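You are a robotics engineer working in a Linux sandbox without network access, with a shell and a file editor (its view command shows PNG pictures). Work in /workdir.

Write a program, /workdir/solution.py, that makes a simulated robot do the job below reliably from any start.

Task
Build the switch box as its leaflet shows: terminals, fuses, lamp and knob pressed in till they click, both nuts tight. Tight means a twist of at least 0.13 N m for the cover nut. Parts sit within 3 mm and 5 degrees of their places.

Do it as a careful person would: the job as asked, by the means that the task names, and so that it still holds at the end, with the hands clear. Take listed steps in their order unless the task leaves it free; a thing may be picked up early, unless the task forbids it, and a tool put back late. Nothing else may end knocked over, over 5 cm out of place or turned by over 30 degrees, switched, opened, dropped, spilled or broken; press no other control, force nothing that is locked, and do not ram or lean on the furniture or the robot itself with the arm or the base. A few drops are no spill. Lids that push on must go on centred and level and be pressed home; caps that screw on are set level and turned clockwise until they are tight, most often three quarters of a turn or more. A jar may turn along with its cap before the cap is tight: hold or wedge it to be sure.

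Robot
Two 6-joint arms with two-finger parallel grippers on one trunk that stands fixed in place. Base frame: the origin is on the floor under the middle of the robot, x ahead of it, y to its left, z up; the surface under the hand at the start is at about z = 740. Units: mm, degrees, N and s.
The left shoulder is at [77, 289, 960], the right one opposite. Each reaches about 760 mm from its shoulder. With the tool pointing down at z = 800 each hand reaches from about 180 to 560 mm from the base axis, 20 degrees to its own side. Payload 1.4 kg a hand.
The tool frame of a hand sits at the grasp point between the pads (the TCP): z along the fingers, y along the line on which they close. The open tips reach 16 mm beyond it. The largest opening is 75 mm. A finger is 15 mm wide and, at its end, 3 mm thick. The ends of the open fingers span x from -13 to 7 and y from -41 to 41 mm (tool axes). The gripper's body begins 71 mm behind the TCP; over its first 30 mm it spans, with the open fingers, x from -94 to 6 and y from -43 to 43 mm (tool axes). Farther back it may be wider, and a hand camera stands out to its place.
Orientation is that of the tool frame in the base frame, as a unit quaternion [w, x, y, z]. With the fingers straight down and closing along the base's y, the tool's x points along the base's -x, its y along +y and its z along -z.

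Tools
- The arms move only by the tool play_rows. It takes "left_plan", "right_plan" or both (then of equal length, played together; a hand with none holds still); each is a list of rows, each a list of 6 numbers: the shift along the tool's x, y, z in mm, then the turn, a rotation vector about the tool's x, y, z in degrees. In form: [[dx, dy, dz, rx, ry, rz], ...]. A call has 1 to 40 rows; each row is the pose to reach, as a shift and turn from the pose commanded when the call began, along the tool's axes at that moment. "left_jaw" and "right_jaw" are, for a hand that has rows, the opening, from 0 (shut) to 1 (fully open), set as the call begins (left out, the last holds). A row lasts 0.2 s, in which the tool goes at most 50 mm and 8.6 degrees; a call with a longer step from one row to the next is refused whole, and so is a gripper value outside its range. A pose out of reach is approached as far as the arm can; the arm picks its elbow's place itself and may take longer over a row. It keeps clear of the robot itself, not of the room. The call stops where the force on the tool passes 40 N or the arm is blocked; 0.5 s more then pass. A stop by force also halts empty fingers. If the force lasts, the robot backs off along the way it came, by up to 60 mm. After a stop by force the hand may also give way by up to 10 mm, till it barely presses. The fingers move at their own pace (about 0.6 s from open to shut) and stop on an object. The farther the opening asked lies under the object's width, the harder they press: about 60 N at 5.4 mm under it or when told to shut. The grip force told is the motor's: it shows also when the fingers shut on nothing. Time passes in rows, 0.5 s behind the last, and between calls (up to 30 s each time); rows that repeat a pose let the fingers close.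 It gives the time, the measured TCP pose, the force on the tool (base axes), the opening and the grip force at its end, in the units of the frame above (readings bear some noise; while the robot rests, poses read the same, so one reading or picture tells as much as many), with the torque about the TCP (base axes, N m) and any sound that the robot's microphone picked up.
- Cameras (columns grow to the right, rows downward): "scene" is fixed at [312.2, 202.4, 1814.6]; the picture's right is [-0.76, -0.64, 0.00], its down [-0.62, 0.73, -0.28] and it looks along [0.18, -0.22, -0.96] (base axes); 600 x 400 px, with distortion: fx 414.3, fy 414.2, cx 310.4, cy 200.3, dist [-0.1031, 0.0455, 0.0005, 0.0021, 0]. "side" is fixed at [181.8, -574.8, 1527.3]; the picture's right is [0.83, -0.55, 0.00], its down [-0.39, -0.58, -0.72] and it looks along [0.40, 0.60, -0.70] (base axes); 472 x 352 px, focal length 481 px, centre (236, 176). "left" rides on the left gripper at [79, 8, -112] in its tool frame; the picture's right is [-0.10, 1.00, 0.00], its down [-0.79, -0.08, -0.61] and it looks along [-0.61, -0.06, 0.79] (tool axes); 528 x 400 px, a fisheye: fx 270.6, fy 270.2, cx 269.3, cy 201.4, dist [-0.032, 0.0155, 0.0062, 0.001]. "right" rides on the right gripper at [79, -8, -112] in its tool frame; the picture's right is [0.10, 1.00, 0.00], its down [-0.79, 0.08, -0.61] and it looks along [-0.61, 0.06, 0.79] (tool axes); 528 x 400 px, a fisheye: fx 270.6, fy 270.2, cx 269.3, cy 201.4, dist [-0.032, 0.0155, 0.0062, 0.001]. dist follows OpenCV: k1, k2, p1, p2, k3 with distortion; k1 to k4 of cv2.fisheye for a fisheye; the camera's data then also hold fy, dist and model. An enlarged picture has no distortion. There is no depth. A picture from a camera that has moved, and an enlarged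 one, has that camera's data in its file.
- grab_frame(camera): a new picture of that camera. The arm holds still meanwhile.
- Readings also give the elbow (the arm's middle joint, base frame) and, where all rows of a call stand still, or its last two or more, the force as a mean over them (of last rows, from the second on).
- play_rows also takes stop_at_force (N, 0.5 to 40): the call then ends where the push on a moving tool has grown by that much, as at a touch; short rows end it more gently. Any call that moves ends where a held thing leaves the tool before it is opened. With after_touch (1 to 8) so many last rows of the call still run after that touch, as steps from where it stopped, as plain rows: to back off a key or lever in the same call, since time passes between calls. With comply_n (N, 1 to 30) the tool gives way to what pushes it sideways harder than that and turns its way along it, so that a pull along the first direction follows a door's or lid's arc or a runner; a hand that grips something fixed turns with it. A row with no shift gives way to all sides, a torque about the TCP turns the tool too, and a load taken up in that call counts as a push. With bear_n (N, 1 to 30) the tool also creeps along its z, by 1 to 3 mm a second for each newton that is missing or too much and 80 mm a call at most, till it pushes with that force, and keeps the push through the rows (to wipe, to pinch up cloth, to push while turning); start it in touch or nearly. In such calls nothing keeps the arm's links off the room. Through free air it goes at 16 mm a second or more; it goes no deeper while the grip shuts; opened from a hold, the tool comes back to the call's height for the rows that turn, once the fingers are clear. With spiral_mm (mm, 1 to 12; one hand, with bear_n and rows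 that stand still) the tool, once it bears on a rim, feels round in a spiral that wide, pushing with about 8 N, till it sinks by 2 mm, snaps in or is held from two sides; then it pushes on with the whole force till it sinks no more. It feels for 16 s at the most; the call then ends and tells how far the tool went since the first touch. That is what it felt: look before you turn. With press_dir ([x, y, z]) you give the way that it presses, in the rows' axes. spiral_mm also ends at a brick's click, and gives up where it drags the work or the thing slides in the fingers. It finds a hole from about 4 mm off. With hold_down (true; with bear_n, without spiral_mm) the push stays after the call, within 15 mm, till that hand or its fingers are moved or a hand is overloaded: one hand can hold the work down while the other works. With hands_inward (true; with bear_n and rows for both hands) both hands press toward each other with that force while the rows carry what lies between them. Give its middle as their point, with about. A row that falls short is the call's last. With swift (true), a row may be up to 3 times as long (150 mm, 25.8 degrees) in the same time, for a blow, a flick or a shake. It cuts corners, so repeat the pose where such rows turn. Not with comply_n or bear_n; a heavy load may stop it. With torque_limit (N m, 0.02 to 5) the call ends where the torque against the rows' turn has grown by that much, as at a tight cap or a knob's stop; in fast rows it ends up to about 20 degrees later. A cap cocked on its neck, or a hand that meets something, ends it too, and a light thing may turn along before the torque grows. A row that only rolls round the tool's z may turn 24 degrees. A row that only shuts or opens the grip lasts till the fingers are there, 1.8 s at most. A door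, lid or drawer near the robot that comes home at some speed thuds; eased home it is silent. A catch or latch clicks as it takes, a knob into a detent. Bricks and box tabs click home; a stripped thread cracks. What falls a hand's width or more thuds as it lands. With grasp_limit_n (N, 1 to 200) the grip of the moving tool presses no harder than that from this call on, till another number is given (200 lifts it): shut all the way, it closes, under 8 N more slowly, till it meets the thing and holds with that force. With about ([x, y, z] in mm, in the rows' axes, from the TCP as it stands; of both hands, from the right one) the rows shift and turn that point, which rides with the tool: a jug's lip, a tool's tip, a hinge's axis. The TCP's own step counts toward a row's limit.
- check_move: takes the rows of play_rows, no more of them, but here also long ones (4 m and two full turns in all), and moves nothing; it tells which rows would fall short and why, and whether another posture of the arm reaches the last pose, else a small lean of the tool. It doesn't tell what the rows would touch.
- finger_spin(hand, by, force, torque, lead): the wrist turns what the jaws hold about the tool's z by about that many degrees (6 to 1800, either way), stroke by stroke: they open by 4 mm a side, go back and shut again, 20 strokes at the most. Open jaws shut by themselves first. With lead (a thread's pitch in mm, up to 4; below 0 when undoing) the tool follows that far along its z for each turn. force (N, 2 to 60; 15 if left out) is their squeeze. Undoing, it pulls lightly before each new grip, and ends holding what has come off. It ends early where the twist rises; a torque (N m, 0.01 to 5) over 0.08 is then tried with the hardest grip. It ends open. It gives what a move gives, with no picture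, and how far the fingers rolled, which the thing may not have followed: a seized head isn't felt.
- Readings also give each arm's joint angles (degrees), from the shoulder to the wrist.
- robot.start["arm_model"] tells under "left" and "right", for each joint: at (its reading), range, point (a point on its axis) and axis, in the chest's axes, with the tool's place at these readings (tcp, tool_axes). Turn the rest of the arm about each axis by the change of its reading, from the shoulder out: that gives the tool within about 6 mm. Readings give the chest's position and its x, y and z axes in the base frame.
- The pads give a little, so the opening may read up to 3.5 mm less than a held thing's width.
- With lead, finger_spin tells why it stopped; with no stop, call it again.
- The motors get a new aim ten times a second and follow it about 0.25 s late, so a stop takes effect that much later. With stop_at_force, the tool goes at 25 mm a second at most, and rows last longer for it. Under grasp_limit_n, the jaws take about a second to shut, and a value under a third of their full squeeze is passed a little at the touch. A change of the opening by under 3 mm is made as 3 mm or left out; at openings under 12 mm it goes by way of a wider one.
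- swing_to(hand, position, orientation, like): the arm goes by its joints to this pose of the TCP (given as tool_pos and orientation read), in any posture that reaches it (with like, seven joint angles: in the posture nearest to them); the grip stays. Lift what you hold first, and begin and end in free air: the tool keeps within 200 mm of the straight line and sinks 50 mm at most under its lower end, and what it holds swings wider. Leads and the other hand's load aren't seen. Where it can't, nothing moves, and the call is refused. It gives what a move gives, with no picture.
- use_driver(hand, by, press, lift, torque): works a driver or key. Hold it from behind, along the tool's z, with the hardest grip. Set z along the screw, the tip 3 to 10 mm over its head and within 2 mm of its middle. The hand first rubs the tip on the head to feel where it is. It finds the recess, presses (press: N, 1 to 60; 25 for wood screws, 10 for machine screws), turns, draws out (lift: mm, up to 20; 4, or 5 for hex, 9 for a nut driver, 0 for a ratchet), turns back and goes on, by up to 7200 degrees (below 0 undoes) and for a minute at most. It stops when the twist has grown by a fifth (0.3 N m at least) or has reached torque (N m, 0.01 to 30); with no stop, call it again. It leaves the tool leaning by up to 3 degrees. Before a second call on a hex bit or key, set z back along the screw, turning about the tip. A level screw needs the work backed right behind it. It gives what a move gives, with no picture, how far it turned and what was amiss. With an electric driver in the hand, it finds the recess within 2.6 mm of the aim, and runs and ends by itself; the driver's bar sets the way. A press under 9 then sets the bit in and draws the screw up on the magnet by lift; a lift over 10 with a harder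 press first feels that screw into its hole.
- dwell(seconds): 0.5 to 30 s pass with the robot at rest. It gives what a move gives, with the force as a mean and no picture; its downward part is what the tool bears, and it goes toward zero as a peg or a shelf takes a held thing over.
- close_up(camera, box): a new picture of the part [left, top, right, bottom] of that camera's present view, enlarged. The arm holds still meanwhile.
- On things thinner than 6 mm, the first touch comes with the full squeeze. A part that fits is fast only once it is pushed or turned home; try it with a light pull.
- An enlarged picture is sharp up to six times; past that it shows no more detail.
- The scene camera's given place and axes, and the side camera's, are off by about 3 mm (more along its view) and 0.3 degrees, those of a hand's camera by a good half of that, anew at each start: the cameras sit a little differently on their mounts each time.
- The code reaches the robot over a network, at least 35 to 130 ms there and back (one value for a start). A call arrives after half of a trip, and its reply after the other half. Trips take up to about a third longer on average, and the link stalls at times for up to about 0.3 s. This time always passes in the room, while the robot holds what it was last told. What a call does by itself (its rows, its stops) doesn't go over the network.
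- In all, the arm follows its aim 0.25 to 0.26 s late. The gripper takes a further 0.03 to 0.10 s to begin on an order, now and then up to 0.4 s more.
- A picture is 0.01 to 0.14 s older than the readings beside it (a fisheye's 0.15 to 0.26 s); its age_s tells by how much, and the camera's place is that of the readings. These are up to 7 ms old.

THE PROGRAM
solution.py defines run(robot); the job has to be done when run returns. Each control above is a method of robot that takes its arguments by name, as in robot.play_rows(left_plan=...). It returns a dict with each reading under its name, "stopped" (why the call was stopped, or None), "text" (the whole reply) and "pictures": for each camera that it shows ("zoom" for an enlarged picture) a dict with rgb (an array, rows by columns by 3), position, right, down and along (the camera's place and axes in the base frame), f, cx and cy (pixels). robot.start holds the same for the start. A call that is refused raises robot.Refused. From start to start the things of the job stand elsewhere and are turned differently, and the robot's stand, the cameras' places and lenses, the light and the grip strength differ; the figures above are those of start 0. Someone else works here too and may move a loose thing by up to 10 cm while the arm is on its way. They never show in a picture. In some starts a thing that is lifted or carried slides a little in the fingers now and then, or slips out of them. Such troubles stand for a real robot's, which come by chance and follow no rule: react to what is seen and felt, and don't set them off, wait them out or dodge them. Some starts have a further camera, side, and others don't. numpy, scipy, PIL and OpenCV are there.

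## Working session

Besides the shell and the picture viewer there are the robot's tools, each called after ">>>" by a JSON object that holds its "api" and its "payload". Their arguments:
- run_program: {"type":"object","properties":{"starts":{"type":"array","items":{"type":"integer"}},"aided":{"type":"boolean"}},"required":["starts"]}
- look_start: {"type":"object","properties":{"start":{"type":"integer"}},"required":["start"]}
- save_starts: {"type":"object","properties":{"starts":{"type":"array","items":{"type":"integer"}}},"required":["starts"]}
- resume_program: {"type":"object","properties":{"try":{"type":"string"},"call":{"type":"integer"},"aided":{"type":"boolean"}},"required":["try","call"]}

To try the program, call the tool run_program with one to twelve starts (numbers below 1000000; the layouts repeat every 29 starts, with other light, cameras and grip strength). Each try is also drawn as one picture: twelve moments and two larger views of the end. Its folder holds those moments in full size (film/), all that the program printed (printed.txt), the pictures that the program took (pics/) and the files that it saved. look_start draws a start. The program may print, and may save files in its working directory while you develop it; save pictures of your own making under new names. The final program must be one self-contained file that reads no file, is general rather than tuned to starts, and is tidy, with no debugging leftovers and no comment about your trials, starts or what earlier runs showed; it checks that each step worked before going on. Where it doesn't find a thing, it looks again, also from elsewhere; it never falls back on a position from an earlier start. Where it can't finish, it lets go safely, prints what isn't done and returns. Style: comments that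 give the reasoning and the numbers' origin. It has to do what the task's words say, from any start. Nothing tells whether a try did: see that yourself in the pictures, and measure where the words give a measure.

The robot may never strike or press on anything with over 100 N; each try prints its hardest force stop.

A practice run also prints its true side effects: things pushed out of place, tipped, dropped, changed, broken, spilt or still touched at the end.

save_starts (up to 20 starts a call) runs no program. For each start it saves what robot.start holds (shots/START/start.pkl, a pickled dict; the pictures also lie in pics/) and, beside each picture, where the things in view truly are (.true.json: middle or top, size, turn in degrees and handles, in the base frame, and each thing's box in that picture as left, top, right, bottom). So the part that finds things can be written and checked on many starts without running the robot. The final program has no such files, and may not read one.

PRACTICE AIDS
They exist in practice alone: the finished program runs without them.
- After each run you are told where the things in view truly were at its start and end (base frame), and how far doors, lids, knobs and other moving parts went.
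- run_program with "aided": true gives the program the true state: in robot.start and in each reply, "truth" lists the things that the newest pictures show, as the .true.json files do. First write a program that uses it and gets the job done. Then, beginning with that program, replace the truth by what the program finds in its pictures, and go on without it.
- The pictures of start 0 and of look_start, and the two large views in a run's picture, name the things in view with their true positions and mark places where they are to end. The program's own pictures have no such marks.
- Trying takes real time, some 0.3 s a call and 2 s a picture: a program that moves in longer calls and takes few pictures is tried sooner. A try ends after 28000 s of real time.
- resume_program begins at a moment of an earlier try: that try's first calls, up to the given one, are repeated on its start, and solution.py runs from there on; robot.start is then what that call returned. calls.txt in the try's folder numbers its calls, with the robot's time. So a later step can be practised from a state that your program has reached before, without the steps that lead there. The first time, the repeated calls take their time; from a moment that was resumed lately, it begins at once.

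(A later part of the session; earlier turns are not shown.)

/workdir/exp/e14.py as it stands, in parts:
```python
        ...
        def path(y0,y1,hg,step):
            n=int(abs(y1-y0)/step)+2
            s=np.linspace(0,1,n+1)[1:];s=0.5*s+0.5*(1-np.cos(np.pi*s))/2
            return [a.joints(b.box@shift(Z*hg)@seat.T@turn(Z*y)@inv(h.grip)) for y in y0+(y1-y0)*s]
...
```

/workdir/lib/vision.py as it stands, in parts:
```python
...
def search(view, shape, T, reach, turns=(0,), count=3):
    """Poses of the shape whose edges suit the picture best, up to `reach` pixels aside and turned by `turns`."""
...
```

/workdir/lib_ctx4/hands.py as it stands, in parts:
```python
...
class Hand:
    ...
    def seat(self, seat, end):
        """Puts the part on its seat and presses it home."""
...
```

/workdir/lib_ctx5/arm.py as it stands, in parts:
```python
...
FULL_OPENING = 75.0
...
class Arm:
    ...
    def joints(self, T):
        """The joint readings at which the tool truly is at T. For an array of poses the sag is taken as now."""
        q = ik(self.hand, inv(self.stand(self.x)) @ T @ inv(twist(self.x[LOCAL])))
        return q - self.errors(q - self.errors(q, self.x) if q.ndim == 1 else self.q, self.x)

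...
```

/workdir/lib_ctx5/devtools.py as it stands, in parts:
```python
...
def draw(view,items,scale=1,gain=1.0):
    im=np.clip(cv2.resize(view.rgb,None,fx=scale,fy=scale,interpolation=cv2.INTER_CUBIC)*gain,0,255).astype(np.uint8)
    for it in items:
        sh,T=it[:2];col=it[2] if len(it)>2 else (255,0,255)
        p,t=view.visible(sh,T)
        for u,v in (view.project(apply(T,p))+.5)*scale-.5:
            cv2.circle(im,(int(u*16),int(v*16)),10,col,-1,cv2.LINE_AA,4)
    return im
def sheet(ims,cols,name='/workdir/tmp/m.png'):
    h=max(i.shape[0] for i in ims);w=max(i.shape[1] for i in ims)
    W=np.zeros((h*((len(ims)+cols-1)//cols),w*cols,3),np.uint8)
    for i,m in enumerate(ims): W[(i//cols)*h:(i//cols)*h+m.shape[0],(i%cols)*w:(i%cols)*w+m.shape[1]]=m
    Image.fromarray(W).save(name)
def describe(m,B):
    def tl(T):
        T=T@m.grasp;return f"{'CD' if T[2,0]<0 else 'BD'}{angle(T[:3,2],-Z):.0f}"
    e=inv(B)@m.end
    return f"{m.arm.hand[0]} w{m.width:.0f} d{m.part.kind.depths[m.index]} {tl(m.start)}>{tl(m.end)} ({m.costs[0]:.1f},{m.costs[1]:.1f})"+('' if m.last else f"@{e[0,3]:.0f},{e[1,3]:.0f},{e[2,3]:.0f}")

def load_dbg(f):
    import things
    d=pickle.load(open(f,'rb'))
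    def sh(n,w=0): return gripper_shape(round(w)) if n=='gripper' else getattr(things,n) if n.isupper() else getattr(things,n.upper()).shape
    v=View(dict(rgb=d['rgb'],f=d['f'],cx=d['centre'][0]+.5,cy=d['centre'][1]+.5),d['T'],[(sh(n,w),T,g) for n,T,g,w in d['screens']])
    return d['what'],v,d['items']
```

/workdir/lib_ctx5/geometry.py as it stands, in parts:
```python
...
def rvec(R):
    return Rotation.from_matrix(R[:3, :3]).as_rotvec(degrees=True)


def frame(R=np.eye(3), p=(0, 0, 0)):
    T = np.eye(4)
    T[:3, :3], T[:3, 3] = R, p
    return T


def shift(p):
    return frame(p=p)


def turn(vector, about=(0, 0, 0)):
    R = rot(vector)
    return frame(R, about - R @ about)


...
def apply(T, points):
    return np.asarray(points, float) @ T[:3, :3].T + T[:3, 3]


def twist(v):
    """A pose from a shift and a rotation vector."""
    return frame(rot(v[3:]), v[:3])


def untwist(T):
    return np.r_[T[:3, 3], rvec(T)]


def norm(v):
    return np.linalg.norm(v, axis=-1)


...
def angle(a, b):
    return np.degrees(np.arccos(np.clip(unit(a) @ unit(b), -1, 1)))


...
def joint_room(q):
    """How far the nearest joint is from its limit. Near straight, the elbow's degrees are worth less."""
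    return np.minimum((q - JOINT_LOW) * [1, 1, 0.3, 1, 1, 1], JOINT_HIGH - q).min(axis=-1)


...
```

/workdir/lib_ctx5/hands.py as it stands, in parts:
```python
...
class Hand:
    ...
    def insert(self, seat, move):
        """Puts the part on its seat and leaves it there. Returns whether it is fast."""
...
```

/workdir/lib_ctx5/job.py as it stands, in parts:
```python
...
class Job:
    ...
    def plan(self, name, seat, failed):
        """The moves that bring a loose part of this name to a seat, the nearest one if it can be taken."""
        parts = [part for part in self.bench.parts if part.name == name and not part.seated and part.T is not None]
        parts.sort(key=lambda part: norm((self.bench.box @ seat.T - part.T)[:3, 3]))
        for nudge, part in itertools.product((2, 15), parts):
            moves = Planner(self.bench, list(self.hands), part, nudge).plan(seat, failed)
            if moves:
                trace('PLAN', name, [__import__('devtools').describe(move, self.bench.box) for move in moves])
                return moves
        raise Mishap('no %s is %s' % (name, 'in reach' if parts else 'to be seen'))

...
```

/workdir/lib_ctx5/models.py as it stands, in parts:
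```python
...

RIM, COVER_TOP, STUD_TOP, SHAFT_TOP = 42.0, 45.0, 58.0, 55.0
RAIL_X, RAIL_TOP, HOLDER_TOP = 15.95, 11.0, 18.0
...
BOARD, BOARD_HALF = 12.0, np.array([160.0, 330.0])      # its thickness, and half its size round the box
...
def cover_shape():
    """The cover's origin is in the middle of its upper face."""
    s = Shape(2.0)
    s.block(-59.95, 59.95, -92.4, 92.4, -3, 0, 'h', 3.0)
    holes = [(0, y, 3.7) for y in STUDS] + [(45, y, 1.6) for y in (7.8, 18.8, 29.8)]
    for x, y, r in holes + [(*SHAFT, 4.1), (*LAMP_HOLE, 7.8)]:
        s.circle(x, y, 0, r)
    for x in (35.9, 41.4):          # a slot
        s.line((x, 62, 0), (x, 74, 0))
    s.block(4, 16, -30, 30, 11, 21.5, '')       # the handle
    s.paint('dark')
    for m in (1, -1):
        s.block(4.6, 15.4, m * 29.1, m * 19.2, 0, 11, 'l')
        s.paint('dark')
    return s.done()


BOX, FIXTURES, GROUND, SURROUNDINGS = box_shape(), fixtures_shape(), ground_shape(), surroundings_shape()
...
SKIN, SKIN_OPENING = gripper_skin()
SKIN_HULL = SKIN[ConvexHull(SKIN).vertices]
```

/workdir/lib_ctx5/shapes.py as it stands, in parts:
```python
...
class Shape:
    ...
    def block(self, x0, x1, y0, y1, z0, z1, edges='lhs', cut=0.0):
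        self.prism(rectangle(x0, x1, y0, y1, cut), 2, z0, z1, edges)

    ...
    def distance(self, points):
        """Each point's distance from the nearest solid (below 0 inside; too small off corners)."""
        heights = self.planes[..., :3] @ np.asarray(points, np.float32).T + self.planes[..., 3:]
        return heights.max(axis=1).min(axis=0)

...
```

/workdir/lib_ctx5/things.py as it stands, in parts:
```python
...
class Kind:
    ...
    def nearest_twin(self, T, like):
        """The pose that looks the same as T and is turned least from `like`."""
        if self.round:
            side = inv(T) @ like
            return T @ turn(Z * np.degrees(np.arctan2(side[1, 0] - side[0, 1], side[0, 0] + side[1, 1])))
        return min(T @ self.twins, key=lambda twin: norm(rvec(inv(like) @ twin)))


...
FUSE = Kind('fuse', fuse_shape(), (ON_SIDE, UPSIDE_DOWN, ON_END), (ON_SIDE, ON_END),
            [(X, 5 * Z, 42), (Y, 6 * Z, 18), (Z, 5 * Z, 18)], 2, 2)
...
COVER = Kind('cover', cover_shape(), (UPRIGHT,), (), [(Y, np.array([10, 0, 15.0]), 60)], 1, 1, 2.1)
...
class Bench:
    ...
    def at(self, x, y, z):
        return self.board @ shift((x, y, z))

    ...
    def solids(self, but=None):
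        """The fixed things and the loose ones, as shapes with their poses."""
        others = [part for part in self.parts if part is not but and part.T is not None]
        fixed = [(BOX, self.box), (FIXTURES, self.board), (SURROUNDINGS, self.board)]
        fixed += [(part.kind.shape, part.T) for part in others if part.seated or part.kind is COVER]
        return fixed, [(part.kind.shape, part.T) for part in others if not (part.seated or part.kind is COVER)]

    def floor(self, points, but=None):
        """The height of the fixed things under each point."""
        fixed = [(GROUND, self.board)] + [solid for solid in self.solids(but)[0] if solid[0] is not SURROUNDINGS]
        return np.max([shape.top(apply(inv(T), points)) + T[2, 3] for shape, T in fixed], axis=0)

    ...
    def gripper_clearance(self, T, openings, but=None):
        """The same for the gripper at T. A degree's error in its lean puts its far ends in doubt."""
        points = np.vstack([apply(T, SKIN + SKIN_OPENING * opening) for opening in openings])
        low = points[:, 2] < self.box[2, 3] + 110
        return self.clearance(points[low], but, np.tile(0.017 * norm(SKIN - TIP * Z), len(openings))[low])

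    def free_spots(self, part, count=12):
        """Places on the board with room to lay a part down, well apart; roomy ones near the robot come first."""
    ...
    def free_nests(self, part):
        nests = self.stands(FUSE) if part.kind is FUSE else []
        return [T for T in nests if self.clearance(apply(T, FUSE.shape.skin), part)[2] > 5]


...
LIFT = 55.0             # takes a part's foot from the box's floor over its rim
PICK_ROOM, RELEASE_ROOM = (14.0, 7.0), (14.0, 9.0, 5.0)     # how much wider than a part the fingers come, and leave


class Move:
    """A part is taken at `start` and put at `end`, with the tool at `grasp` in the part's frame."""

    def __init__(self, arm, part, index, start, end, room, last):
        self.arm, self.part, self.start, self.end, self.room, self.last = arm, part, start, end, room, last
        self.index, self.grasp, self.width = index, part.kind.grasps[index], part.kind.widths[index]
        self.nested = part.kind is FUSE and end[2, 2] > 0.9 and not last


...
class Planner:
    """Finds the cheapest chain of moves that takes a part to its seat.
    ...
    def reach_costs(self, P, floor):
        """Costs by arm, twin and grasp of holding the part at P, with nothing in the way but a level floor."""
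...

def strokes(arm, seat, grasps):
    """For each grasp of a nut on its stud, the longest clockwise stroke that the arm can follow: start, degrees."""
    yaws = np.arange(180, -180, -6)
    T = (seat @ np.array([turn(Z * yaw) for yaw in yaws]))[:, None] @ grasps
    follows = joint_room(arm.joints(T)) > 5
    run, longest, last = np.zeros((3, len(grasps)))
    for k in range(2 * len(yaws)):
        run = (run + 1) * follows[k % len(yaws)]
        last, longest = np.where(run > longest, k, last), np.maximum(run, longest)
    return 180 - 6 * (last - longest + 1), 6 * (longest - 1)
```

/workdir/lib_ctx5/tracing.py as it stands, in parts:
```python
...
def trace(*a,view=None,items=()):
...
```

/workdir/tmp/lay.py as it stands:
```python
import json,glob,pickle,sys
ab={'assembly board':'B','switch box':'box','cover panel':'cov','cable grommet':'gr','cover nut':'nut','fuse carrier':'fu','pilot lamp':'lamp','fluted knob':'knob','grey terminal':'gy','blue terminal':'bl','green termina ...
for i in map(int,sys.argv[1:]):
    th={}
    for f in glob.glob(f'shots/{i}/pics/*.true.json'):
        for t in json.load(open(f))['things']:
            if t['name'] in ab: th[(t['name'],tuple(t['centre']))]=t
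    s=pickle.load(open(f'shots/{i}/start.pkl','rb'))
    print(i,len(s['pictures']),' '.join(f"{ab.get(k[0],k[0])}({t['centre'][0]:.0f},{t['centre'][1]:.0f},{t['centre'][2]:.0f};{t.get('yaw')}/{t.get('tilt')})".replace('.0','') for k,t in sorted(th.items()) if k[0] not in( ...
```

```bash
cd /workdir; python3 tmp/lay.py 7 9 13 16 27 | cut -c1-600; cat > tmp/p3.py <<'E'
import sys,time;sys.path.insert(0,'/workdir/lib')
from devtools import *
from job import *
B=pickle.load(open('/workdir/tmp/benches.pkl','rb'))
class R(FakeRobot): Refused=KeyError
def bench(i):
    j=Job(R(i));b=j.bench;b.board,b.box,ps=B[i];ps=list(ps)
    for p in b.parts:
        k=[n for n,(name,T) in enumerate(ps) if name==p.name][0];p.T=ps.pop(k)[1]
    return j
if __name__=='__main__':
  for i,name,xy in [(7,'cable grommet',(610,-25)),(9,'grey terminal',(615,-375)),(13,'grey terminal',(626,-273)),(16,'grey terminal',(648,-219)),(27,'grey terminal',(645,-81))]:
    j=bench(i);b=j.bench;p=min([p for p in b.parts if p.name==name],key=lambda p:norm(p.T[:2,3]-xy))
    print(i,name,p.T[:3,3],'rel',(inv(b.board)@p.T)[:3,3],'axes',p.T[:3,0],p.T[:3,1],p.T[:3,2])
    pl=Planner(b,list(j.hands),p,15);k=p.kind
    T=(p.T@k.twins)[:,None]@k.grasps;c=pl.reach_costs(p.T,b.box[2,3]-BOARD)
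    for a,arm in enumerate(j.hands):
        ok=np.argwhere(np.isfinite(c[a]));r=np.minimum(*(joint_room(arm.joints(shift(Z*z)@T)) for z in(0,LIFT)))
        print('  ',arm.hand,'reachable',len(ok),'best room',r[T[...,2,2]<-.35].max())
        res=[(min(b.gripper_clearance(T[t,g],[k.widths[g]+7],p)[:2]),np.array(b.gripper_clearance(T[t,g],[k.widths[g]+7],p)),k.widths[g],k.depths[g],angle(T[t,g,:3,2],-Z),'CD' if T[t,g,2,0]<0 else 'BD',r[t,g]) for t,g in ok]
        for x in sorted(res,key=lambda x:-x[0])[:4]: print('      ',*[np.round(v,1) if not isinstance(v,str) else v for v in x[1:]])
E
cd tmp; python3 p3.py
```

```text
7 4 bl(333,-273,747;-78/90) gr(420,-89,765;88/0) gr(610,-25,765;-106/0) nut(345,-189,747;87/0) nut(449,274,759;-145/0) knob(488,-200,760;90/0) fu(396,-194,761;39/90) fu(603,-259,761;111/90) gn(441,-193,759;-173/90) gy(632,-354,759;170/90) lamp(556,-325,768;90/0) box(521,-30,781;-90/0)
9 4 bl(370,-255,759;-180/90) gr(406,-5,765;-62/0) gr(415,149,765;-90/0) nut(371,-180,759;99/0) nut(474,294,759;-53/0) knob(617,-223,760;87/0) fu(330,-172,749;23/90) fu(551,-233,761;-80/90) gn(434,-237,759;-60/90) gy(615,-375,747;91/90) lamp(556,-325,768;90/0) box(521,-30,781;-90/0)
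13 4 bl(326,-131,747;-39/90) gr(393,314,765;-81/0) gr(512,200,765;-105/0) nut(371,-121,759;-6/0) nut(456,341,759;-177/0) knob(606,-92,760;101/0) fu(510,-86,761;-163/90) fu(541,-134,761;86/90) gn(419,-77,759;-52/90) gy(626,-273,754;-92/93) lamp(556,-225,768;90/0) box(521,70,781;-90/0)
16 4 bl(345,-66,754;180/104) gr(346,182,758;82/31) gr(390,130,765;-11/0) nut(420,389,759;87/0) nut(491,-115,759;90/0) knob(492,-31,760;173/0) fu(556,-115,768;-90/0) fu(607,-43,761;59/90) gn(407,-31,759;-147/90) gy(648,-219,756;-90/103) lamp(556,-175,768;90/0) box(521,120,781;-90/0)
27 4 bl(324,-150,747;-128/90) gr(335,53,746;47/90) gr(517,290,765;-14/0) nut(365,-80,759;-105/0) nut(457,353,759;106/0) knob(415,-166,760;5/0) fu(544,-76,761;89/90) fu(602,-168,761;34/90) gn(471,-142,759;-159/90) gy(645,-81,759;138/90) lamp(556,-225,768;90/0) box(521,70,781;-90/0)
7 cable grommet [614.13 -22.48 764.6 ] rel [89.74  4.6  12.59] axes [-0.96  0.27  0.  ] [-0.27 -0.96 -0.  ] [ 0. -0.  1.]
   left reachable 20 best room 18.511830599735458
       [ 9.2 -2.  25. ] 13 4.0 40.0 CD 4.3
       [11.1 -2.1 25. ] 13 1.5 40.0 CD 4.7
       [ 6.9 -2.2 25. ] 13 7.0 40.0 CD 3.9
       [ 4.6 -2.8 25. ] 13 10.0 40.0 CD 3.4
   right reachable 28 best room 15.424474144785417
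       [ 4.9 -1.9 25. ] 28 4.0 50.0 CD 6.3
       [ 6.5 -2.  25. ] 28 1.5 50.0 CD 6.4
       [-1.6 -2.  25. ] 28 4.0 55.0 CD 9.0
       [ 6.8 -2.  25. ] 28 1.5 45.0 CD 2.3
9 grey terminal [ 614.76 -379.08  747.  ] rel [  94.23 -345.86   -5.01] axes [-1.   -0.03 -0.  ] [-0.  0.  1.] [-0.03  1.   -0.  ]
   left reachable 0 best room -3.071764466462628
   right reachable 12 best room 13.16611836329153
       [-5.  11.1 23.1] 22 1.5 20.0 CD 4.4
       [-5.  11.1 23.1] 22 1.5 20.0 CD 4.4
       [-5.   9.1 20.3] 22 1.5 25.0 CD 9.6
       [-5.   9.1 20.3] 22 1.5 25.0 CD 9.6
13 grey terminal [ 623.68 -273.04  753.62] rel [ 105.47 -344.1     1.62] axes [0.17 0.92 0.36] [-0.02 -0.36  0.93] [ 0.98 -0.17 -0.05]
   left reachable 0 best room -3.071764466462628
   right reachable 11 best room 26.876482593622644
       [ 0.3 -5.1 25. ] 40 1.5 30.1 CD 9.1
       [-0.5 -5.4 25. ] 40 1.5 37.7 CD 15.8
       [ 0.8 -5.4 25. ] 40 1.5 26.8 CD 3.5
       [-0.1 -5.5 25. ] 40 1.5 33.8 CD 12.8
16 grey terminal [ 649.17 -219.03  754.13] rel [ 128.83 -340.58    2.12] axes [ 0.6  -0.74 -0.3 ] [-0.   -0.38  0.93] [-0.8  -0.56 -0.23]
   left reachable 0 best room -3.071764466462628
   right reachable 4 best room 18.283142618493105
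       [ -0.8 -13.8  25. ] 40 1.5 42.2 CD 2.7
       [  0.  -18.1  25. ] 40 1.5 46.7 CD 7.3
       [ -1.1 -19.3  25. ] 40 1.5 46.7 CD 8.1
       [ -0.3 -23.   25. ] 40 1.5 51.3 CD 11.0
27 grey terminal [643.8  -81.31 759.  ] rel [ 124.5  -151.96    7.02] axes [-0.65 -0.76 -0.  ] [-0.  0.  1.] [-0.76  0.65 -0.  ]
   left reachable 12 best room 12.85593529019612
       [-0.7 -7.1 15.2] 40 4.0 50.0 CD 3.0
       [-2.6 -7.4 13.2] 40 7.0 50.0 CD 2.1
       [-7.2 -7.9 11.3] 40 4.0 55.0 CD 7.8
       [-5.7 -8.  12.8] 40 1.5 55.0 CD 8.2
   right reachable 0 best room 1.9471537252526376
```

```bash
cd /workdir; grep -B1 INSPECT runs/026*/trace.txt | grep -o '#[0-9]*' | tr '\n' ' '; cat > tmp/i1.py <<'E'
import sys;sys.path.insert(0,'/workdir/tmp')
from bundle import *
import re,things
L=open('/workdir/runs/026_start5/trace.txt').read().split('\n');ims=[]
for i,l in enumerate(L):
    if 'INSPECT' in l:
        n=int(L[i-1].split('#')[1]);off=np.array(re.search(r'INSPECT [a-z ]*\[(.*?)\]',l).group(1).split(),float)
        what,v,items=load_dbg(f'/workdir/runs/026_start5/dbg/{n:03d}.pkl');nm,T=items[0];sh=getattr(things,nm.upper()).shape
        home=T@inv(twist(off));out=[]
        for aside,tilt in((1,1.5),(.3,.5),(.1,.2)):
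            fs=[Fit([v],sh,shift(Z*h)@home,(aside,aside,3,tilt,tilt,1.5),prior=shift(Z*h)@home) for h in(-1,1,3,5,7,9)]
            f=max(fs,key=lambda f:f.found-.01*f.strain);out.append(f'{untwist(inv(home)@f.T)[:3].round(1)} {f.found:.2f}')
        print(n,nm,f'{angle(home[:3,3]-v.T[:3,3],-Z):.0f}deg',*out)
        if nm in('nut','fuse'): ims.append(draw(v,[(sh,T),(sh,f.T,(0,255,0))],1.3,1.3))
sheet(ims,3)
E
python3 tmp/i1.py
```

```text
#24 #33 #55 #76 #83 #90 #97 #104 #113 #119 #126 #132 24 terminal 49deg [-0.1 -0.5  0.1] 0.80 [-0.1 -0.4  0.3] 0.79 [-0.1 -0.1  0.6] 0.71
33 terminal 55deg [ 0.  -0.2  0.3] 0.81 [ 0.  -0.1  0.4] 0.74 [-0.  -0.   0.4] 0.65
55 terminal 43deg [-0.   0.3  1. ] 0.57 [0.  0.1 0.6] 0.55 [-0.   0.   0.6] 0.53
76 fuse 68deg [ 0.3 -0.4 -0.8] 0.85 [ 0.3 -0.1 -0.8] 0.83 [ 0.2  0.  -0.8] 0.73
83 fuse 39deg [ 0.4 -0.1 -1.5] 0.55 [ 0.  -0.3 -1.1] 0.55 [ 0.  -0.2 -1.1] 0.43
90 grommet 36deg [-0.4  0.5 -0.5] 0.91 [-0.1  0.5 -0.8] 0.90 [-0.   0.5 -1. ] 0.87
97 grommet 35deg [ 0.3  0.2 -0.2] 0.78 [0.1 0.2 0.1] 0.78 [0.  0.1 0.3] 0.75
104 cover 45deg [-0.2 -0.2 -1.5] 0.95 [-0.1 -0.1 -1.5] 0.95 [-0.  -0.  -1.6] 0.95
113 nut 38deg [0.1 1.1 7.5] 0.57 [0.1 0.2 6.4] 0.52 [0.  0.  6.2] 0.51
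119 nut 39deg [0.1 1.3 2. ] 0.58 [0.1 0.2 0.7] 0.53 [0.  0.  0.5] 0.52
126 nut 34deg [-0.3  0.9  8.3] 0.61 [-0.2  0.1  7.3] 0.57 [-0.1 -0.   7.2] 0.57
132 nut 34deg [-0.4  0.9  2.6] 0.59 [-0.2  0.1  1.4] 0.55 [-0.1 -0.   1.3] 0.53
```

View /workdir/tmp/m.png

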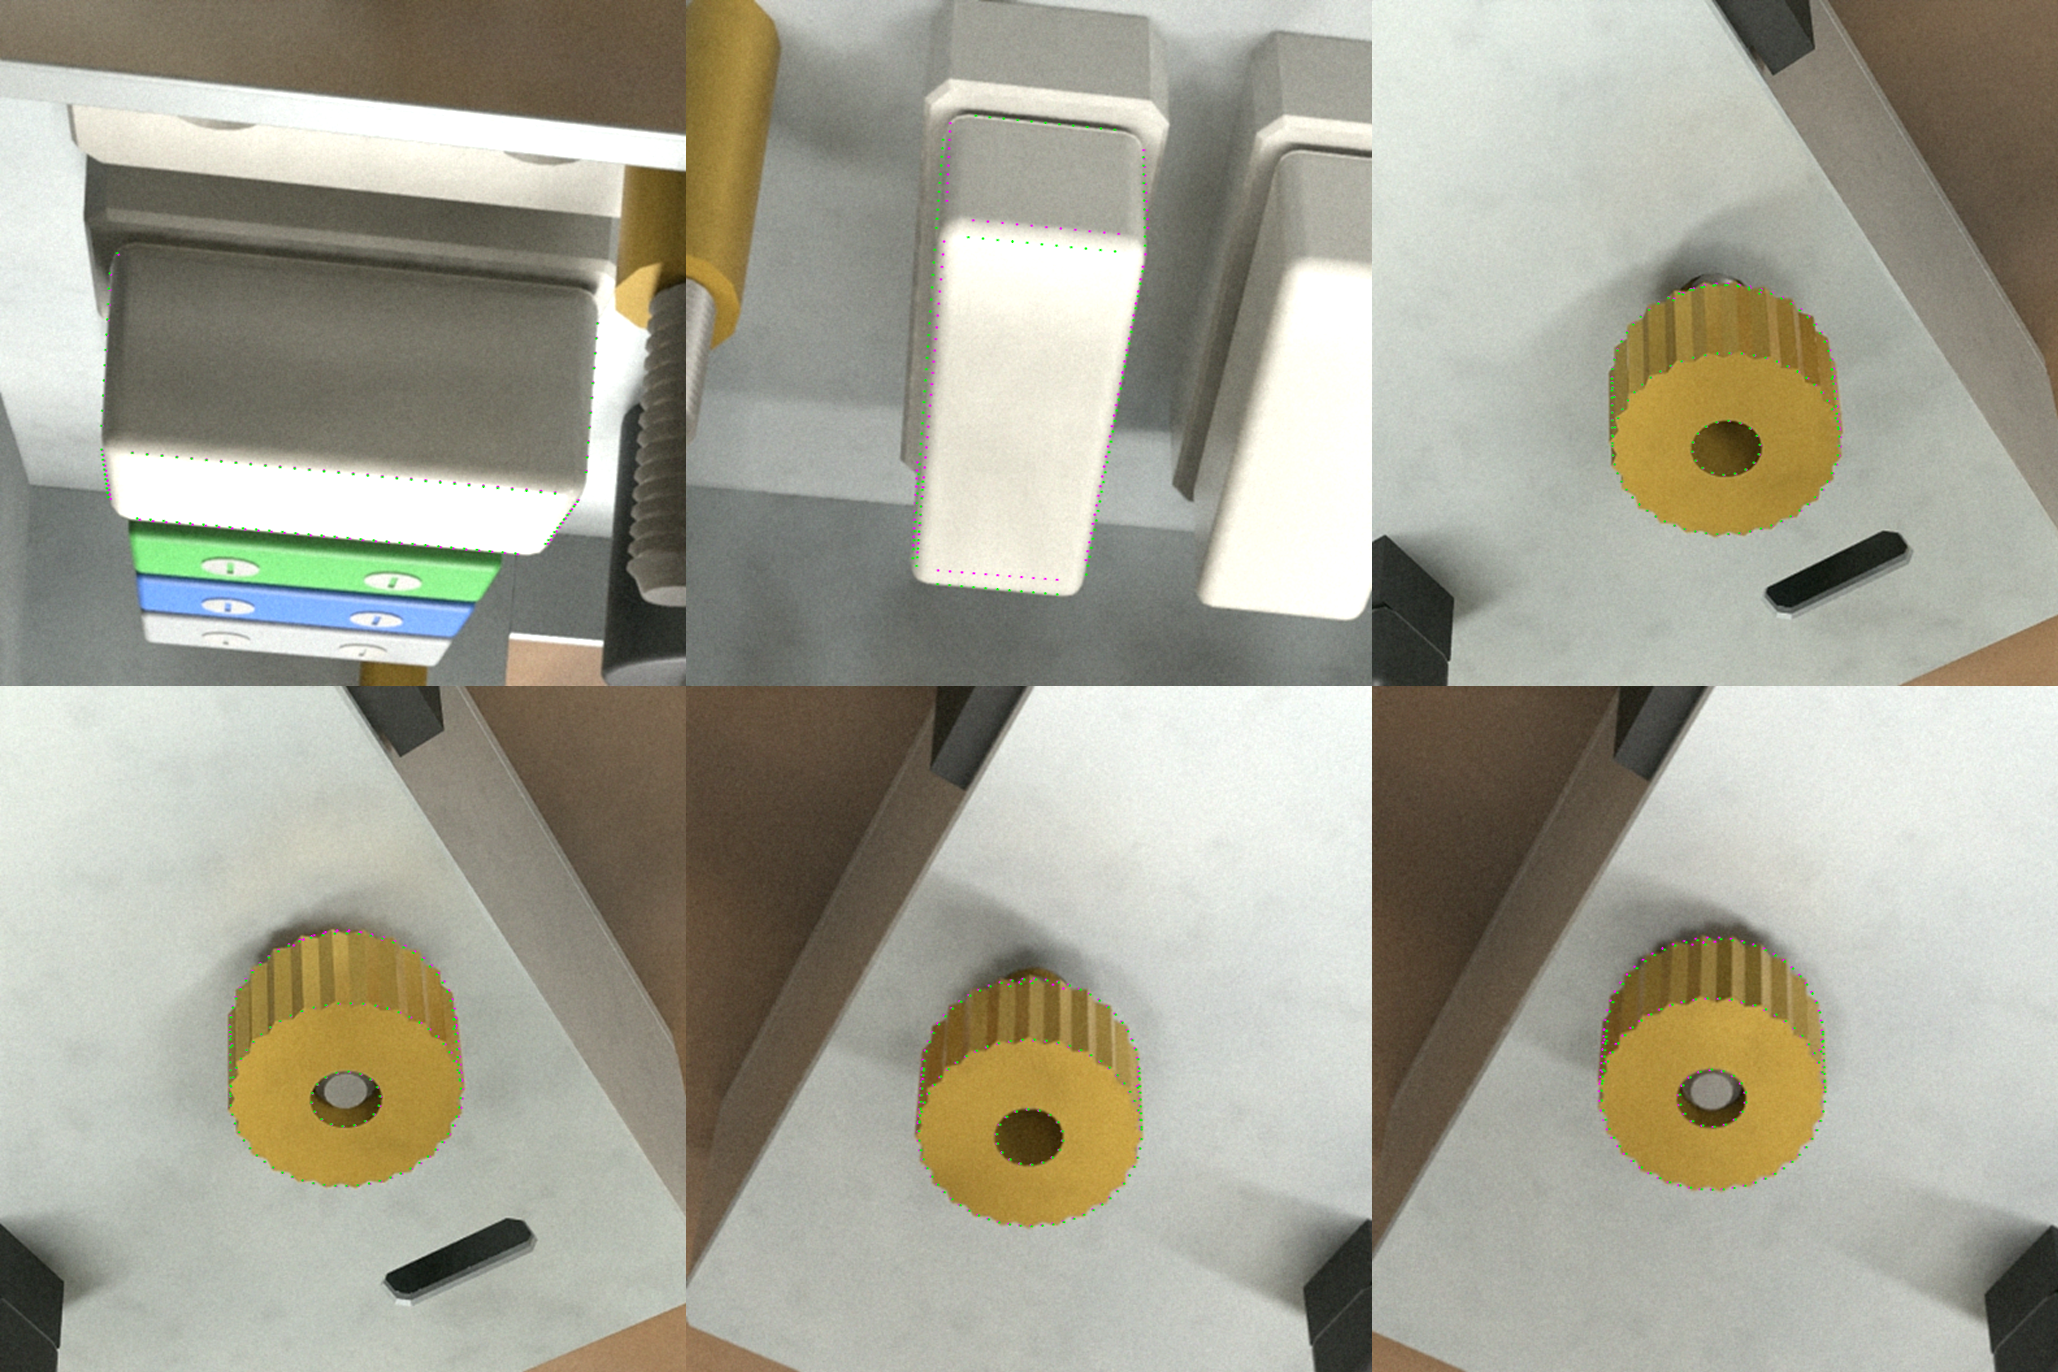

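```bash
cd /workdir; cat > tmp/edit1.py <<'E'
def sub(path,*pairs):
    s=open(path).read()
    for a,b in zip(pairs[::2],pairs[1::2]):
        assert s.count(a)==1,(path,s.count(a),a)
        s=s.replace(a,b)
    open(path,'w').write(s)
def cut(path,start,end,new):
    s=open(path).read();assert s.count(start)==1,(start,s.count(start));a=s.index(start);b=s.index(end,a) if end else len(s)
    open(path,'w').write(s[:a]+new+s[b:])
E
python3 - <<'E'
import sys;sys.path.insert(0,'/workdir/tmp')
from edit1 import *
sub('lib/models.py','RIM, COVER_TOP, STUD_TOP, SHAFT_TOP = 42.0, 45.0,','RIM, COVER_TOP, STUD_TOP, SHAFT_TOP = 42.0, 44.5,',
 "s.block(-59.95, 59.95, -92.4, 92.4, -3, 0, 'h', 3.0)","s.block(-59.95, 59.95, -92.4, 92.4, RIM - COVER_TOP, 0, 'h', 3.0)")
sub('lib/things.py',
'''        """The fixed things and the loose ones, as shapes with their poses."""
        others = [part for part in self.parts if part is not but and part.T is not None]
        fixed = [(BOX, self.box), (FIXTURES, self.board), (SURROUNDINGS, self.board)]
        fixed += [(part.kind.shape, part.T) for part in others if part.seated or part.kind is COVER]
        return fixed, [(part.kind.shape, part.T) for part in others if not (part.seated or part.kind is COVER)]
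''','''        """The things that must not be touched and those that had better not be, as shapes with their poses."""
        fixed, loose = [(BOX, self.box), (FIXTURES, self.board)], [(SURROUNDINGS, self.board)]
        for part in self.parts:
            if part is not but and part.T is not None:
                (fixed if part.seated or part.kind is COVER else loose).append((part.kind.shape, part.T))
        return fixed, loose
''',
"        fixed = [(GROUND, self.board)] + [solid for solid in self.solids(but)[0] if solid[0] is not SURROUNDINGS]\n",
"        fixed = [(GROUND, self.board)] + self.solids(but)[0]\n")
cut('lib/things.py','class Move:','def strokes(','''# The pads square a part that they take a little askew, which helps with one that is hard to get at.
SKEWS = np.array([turn(10 * tilt) @ turn(yaw * Z) for tilt in (0 * X, X, -X, Y, -Y) for yaw in (0, 14, -14, 28, -28)])


class Move:
    """A part that `lies` somewhere is taken so that it comes to be at `start`, and is put at `end`.

    The tool is at `grasp` in the part's frame, and its fingers come `room` mm wider than the part."""

    def __init__(self, arm, part, index, lies, start, end, room, last):
        self.arm, self.part, self.index, self.room, self.last = arm, part, index, room, last
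        self.lies, self.start, self.end = lies, start, end
        self.grasp, self.width = part.kind.grasps[index], part.kind.widths[index]
        self.nested = part.kind is FUSE and end[2, 2] > 0.9 and not last


def shortfall(value, enough, least):
    """A cost that grows from 0 where a value is `enough` to 1 at its `least`, and bars anything below."""
    return np.where(value < least, np.inf, np.clip((enough - value) / (enough - least), 0, 1) ** 2)


class Place:
    """A pose in which a part may lie, the `poses` in which it can be held there, and the `costs` of that."""

    def __init__(self, T, poses, costs, rooms, toll=np.inf):
        self.T, self.poses, self.costs, self.rooms, self.toll = T, poses, costs, rooms, toll
        self.checked = np.zeros(costs.shape[2], bool)       # the grasps whose collisions are in the costs


class Planner:
    """Finds the cheapest chain of moves that takes a part to its seat.

    A move costs 1, and more with little room for the joints or the gripper. Reach is worked out for every
    place and grasp at once; collisions, which take longer, only for the places that a best chain uses.
    A `bold` planner may take the part askew and push its neighbours aside a little."""

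    def __init__(self, bench, arms, part, bold):
        self.bench, self.arms, self.part, self.kind = bench, arms, part, part.kind
        self.bold, self.lows = bold, {}

    def place(self, T, floor, rooms, toll=np.inf, skews=SKEWS[:1]):
        """A place with its costs by arm, pose and grasp, as if nothing but a level floor were in the way."""
        kind = self.kind
        poses = ((shift(T[:3, 3]) @ skews @ frame(T[:3, :3]))[:, None] @ kind.twins).reshape(-1, 4, 4)
        tools = poses[:, None] @ kind.grasps
        key = (poses[:, 2] - [0, 0, 0, floor]).round(2).tobytes()
        if key not in self.lows:
            up = tools[..., 2, :3]
            self.lows[key] = (up @ SKIN_HULL.T).min(axis=-1) + tools[..., 2, 3] - floor - np.abs(up[..., 1]) * kind.widths / 2
        open_to = (self.lows[key] > 0) & (tools[..., 2, 2] < -0.35)
        costs = np.full((len(self.arms), *open_to.shape), np.inf, np.float32)
        for cost, arm in zip(costs, self.arms):
            room = np.minimum(*(joint_room(arm.joints(shift(Z * z) @ tools[open_to])) for z in (0, LIFT)))
            cost[open_to] = 0.8 * shortfall(room, 9, 1.5) + 0.1 * (1 + tools[open_to][:, 2, 2])
        askew = [(norm(rvec(skew)) / 22) ** 2 + 0.3 * (abs(skew[2, 2]) < 0.999) for skew in skews]
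        return Place(T, poses, costs + np.repeat(askew, len(kind.twins))[:, None].astype(np.float32), rooms, toll)

    def crowd_cost(self, place, pose, g):
        """The cost of the gripper's nearness to other things, with the best of the place's openings."""
        T, width, options = place.poses[pose] @ self.kind.grasps[g], self.kind.widths[g], []
        for k, room in enumerate(place.rooms):
            opening = min(width + room, FULL_OPENING)
            ground, fixed, loose = self.bench.gripper_clearance(T, [opening, width], self.part)
            own = self.kind.shape.distance(apply(inv(place.T) @ T, SKIN + SKIN_OPENING * opening)).min()
            options.append((0.3 * shortfall(ground, 3, 0.3) + shortfall(fixed, 5, 0.3) + shortfall(own, 2, 0.5) + 0.3 * k
                            + (15 * shortfall(loose, 4, -15) if self.bold else 1.5 * shortfall(loose, 4, -2)), room))
            if options[0][0] < 0.3:
                break
        return min(options)

    def add_crowding(self, place, wanted):
        """Adds the collisions' costs for each wanted grasp's most promising poses, and bars its others."""
        costs = place.costs
        for g in np.flatnonzero(wanted & ~place.checked & np.isfinite(costs).any(axis=(0, 1))):
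            best = np.full(len(self.arms), np.inf)
            for rank, pose in enumerate(np.argsort(costs[:, :, g].min(axis=0))):
                if rank < 30 and (costs[:, pose, g] < best - 0.03).any():
                    costs[:, pose, g] += self.crowd_cost(place, pose, g)[0]
                    best = np.minimum(best, costs[:, pose, g])
                else:
                    costs[:, pose, g] = np.inf
        place.checked |= wanted

    def stops(self):
        """The poses in which the part can be laid down on the way, each with a toll for how shaky it is."""
        yaws = [turn(Z * a) for a in range(0, 360, 30)]
        stops = [(T, 0.2) for T in self.bench.free_nests(self.part)]
        for spot, rest in itertools.product(self.bench.free_spots(self.part), self.kind.rests):
            level = abs(rest[2, 2]) > 0.9
            stops += [(spot @ yaw @ rest, 0.1 if rest[2, 3] < 15 else 0.6)
                      for yaw in (yaws if not level else yaws[:1] if self.kind.round else yaws[:6])]
        return stops

    def goal(self, seat):
        """The seat as a place. Upright fingers press best, and a nut needs long strokes."""
        kind, T = self.kind, self.bench.box @ seat.T
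        place = self.place(T, self.bench.box[2, 3], RELEASE_ROOM[-1:])
        place.costs += np.where(kind.seats_by, 0.5 * (1 + kind.grasps[:, 2, 2]), np.inf)
        if seat.fastening == 'thread':
            place.costs += [[shortfall(strokes(arm, T, kind.grasps)[1], 200, 60)] for arm in self.arms]
        return place

    def plan(self, seat, avoid):
        """The chain of moves to the seat, or None. Holds (arm, grasp) to `avoid` are those that have failed."""
        kind, top = self.kind, self.bench.box[2, 3]
        fees = np.tile(1 + 0.25 * shortfall(kind.depths, 9, 0), (len(self.arms), 1))
        for arm, g in avoid:
            fees[self.arms.index(arm)] += 0.6 * self.like(g) * (kind.widths == kind.widths[g])
        places = [self.place(self.part.T, top - BOARD, PICK_ROOM, skews=SKEWS if self.bold else SKEWS[:1]), self.goal(seat)]
        cost, chain = self.search(places, fees.ravel())
        if cost > 2.3:          # two moves cost at least that
            places += [self.place(T, top, PICK_ROOM[:1], toll) for T, toll in self.stops()]
            cost, chain = self.search(places, fees.ravel())
        return chain and [self.move(places[a], hold, places[b], b == 1) for a, hold, b in chain]

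    def like(self, g):
        """Which grasps come from about the same side as this one."""
        return norm(self.kind.grasps[:, :3, 2] - self.kind.grasps[g, :3, 2]) < 0.2

    def search(self, places, fees):
        """The cheapest chain whose collisions have all been looked into, and its cost."""
        table = np.array([place.costs.min(axis=1).ravel() for place in places])
        while True:
            cost, chain = self.cheapest(table, fees, np.array([place.toll for place in places]))
            used = [(p, hold % len(self.kind.grasps)) for a, hold, b in chain or () for p in (a, b)]
            if all(places[p].checked[g] for p, g in used):
                return cost, chain
            for p, g in used:
                if not places[p].checked[g]:
                    self.add_crowding(places[p], self.like(g))
                    table[p] = places[p].costs.min(axis=1).ravel()

    @staticmethod
    def cheapest(table, fees, tolls):
        """Links (place, hold, place) from place 0 to place 1, given each place's cost for each hold."""
        holds, stages, best = table[0] + fees, [], (np.inf, None)
        for length in range(1, 6):
            ends = holds + table[1]
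            if ends.min() < best[0]:
                chain, hold, place = [], ends.argmin(), 1
                for came_from, brought_by in reversed(stages):
                    chain.insert(0, (came_from[hold], hold, place))
                    place = came_from[hold]
                    hold = brought_by[place]
                best = ends.min(), [(0, hold, place)] + chain
            if best[0] < length + 1.1:
                break
            laid = table + holds.astype(np.float32)
            taken = table + (laid.min(axis=1) + tolls).astype(np.float32)[:, None]
            stages.append((taken.argmin(axis=0), laid.argmin(axis=1)))
            holds = taken.min(axis=0) + fees
        return best

    def move(self, source, hold, goal, last):
        side, g = divmod(hold, len(self.kind.grasps))
        start, end = (place.costs[side, :, g].argmin() for place in (source, goal))
        room = self.crowd_cost(source, start, g)[1]
        move = Move(self.arms[side], self.part, g, source.T, source.poses[start], goal.poses[end], room, last)
        move.costs = (source.costs[side, :, g].min(), goal.costs[side, :, g].min())
        return move


''')
s=open('lib/things.py').read()
s=s.replace("how much wider than a part the fingers come, and leave\n\n\n# The pads","how much wider than a part the fingers come, and leave\n# The pads")
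open('lib/things.py','w').write(s)
sub('lib/job.py',"for nudge, part in itertools.product((2, 15), parts):","for bold, part in itertools.product((False, True), parts):","part, nudge).plan","part, bold).plan")
sub('lib/devtools.py',"""    e=inv(B)@m.end
    return f"{m.arm.hand[0]} w""","""    e=inv(B)@m.end;sk=rvec(m.part.kind.nearest_twin(m.start,m.lies)@inv(m.lies))
    return ('' if norm(sk)<1 else f'SKEW{sk.round()} ')+f"{m.arm.hand[0]} w""")
E
cd tmp; python3 p2.py 7 9 13 > a.out & python3 p2.py 16 27 5; wait; cat a.out
```

```text
16 moves 17 31s 
   grey ter 10.7s SKEW[  1. -10. -14.] r w22 d1.5 CD27>CD30 (1.0,0.1)@-130,-211,7 | r w40 d1.5 BD35>CD55 (0.0,0.0)@-130,-131,14 | l w40 d1.5 CD25>CD25 (0.0,0.4) 
   fuse car 1.5s r w42 d1.5 CD40>CD40 (0.9,0.0)@-130,-211,9 | r w42 d4.0 BD35>CD55 (0.0,0.8)
27 moves 20 23s 
   grey ter 3.8s SKEW[ 2. 10. 28.] r w40 d1.5 CD40>BD40 (2.6,0.0)@-130,-69,14 | l w40 d1.5 CD25>CD25 (0.0,0.4) 
   fuse car 2.9s r w18 d4.0 CD35>CD35 (2.3,0.9)@-70,-169,9 | r w42 d1.5 CD50>BD40 (0.0,0.1)@35,-234,16 | r w18 d1.5 CD35>CD35 (0.0,0.3)
5 moves 18 22s
7 moves 19 26s 
   cable gr 5.6s SKEW[ 1. 10. 14.] r w13 d4.0 CD40>CD50 (2.0,0.5)
9 moves 19 24s 
   grey ter 8.5s SKEW[  1. -10. -14.] r w40 d1.5 BD10>BD0 (2.6,0.0)@-90,-230,7 | r w40 d1.5 BD35>CD55 (0.0,0.0)@-130,270,14 | l w40 d7.0 CD40>CD40 (0.0,0.9)
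13 moves 19 24s 
   grey ter 7.1s SKEW[ -0. -10.  -0.] r w22 d1.5 CD38>CD15 (1.1,0.0)@-130,-30,7 | l w40 d1.5 BD35>CD55 (0.0,0.0)@-130,290,14 | l w40 d1.5 CD25>CD25 (0.0,0.4)
```

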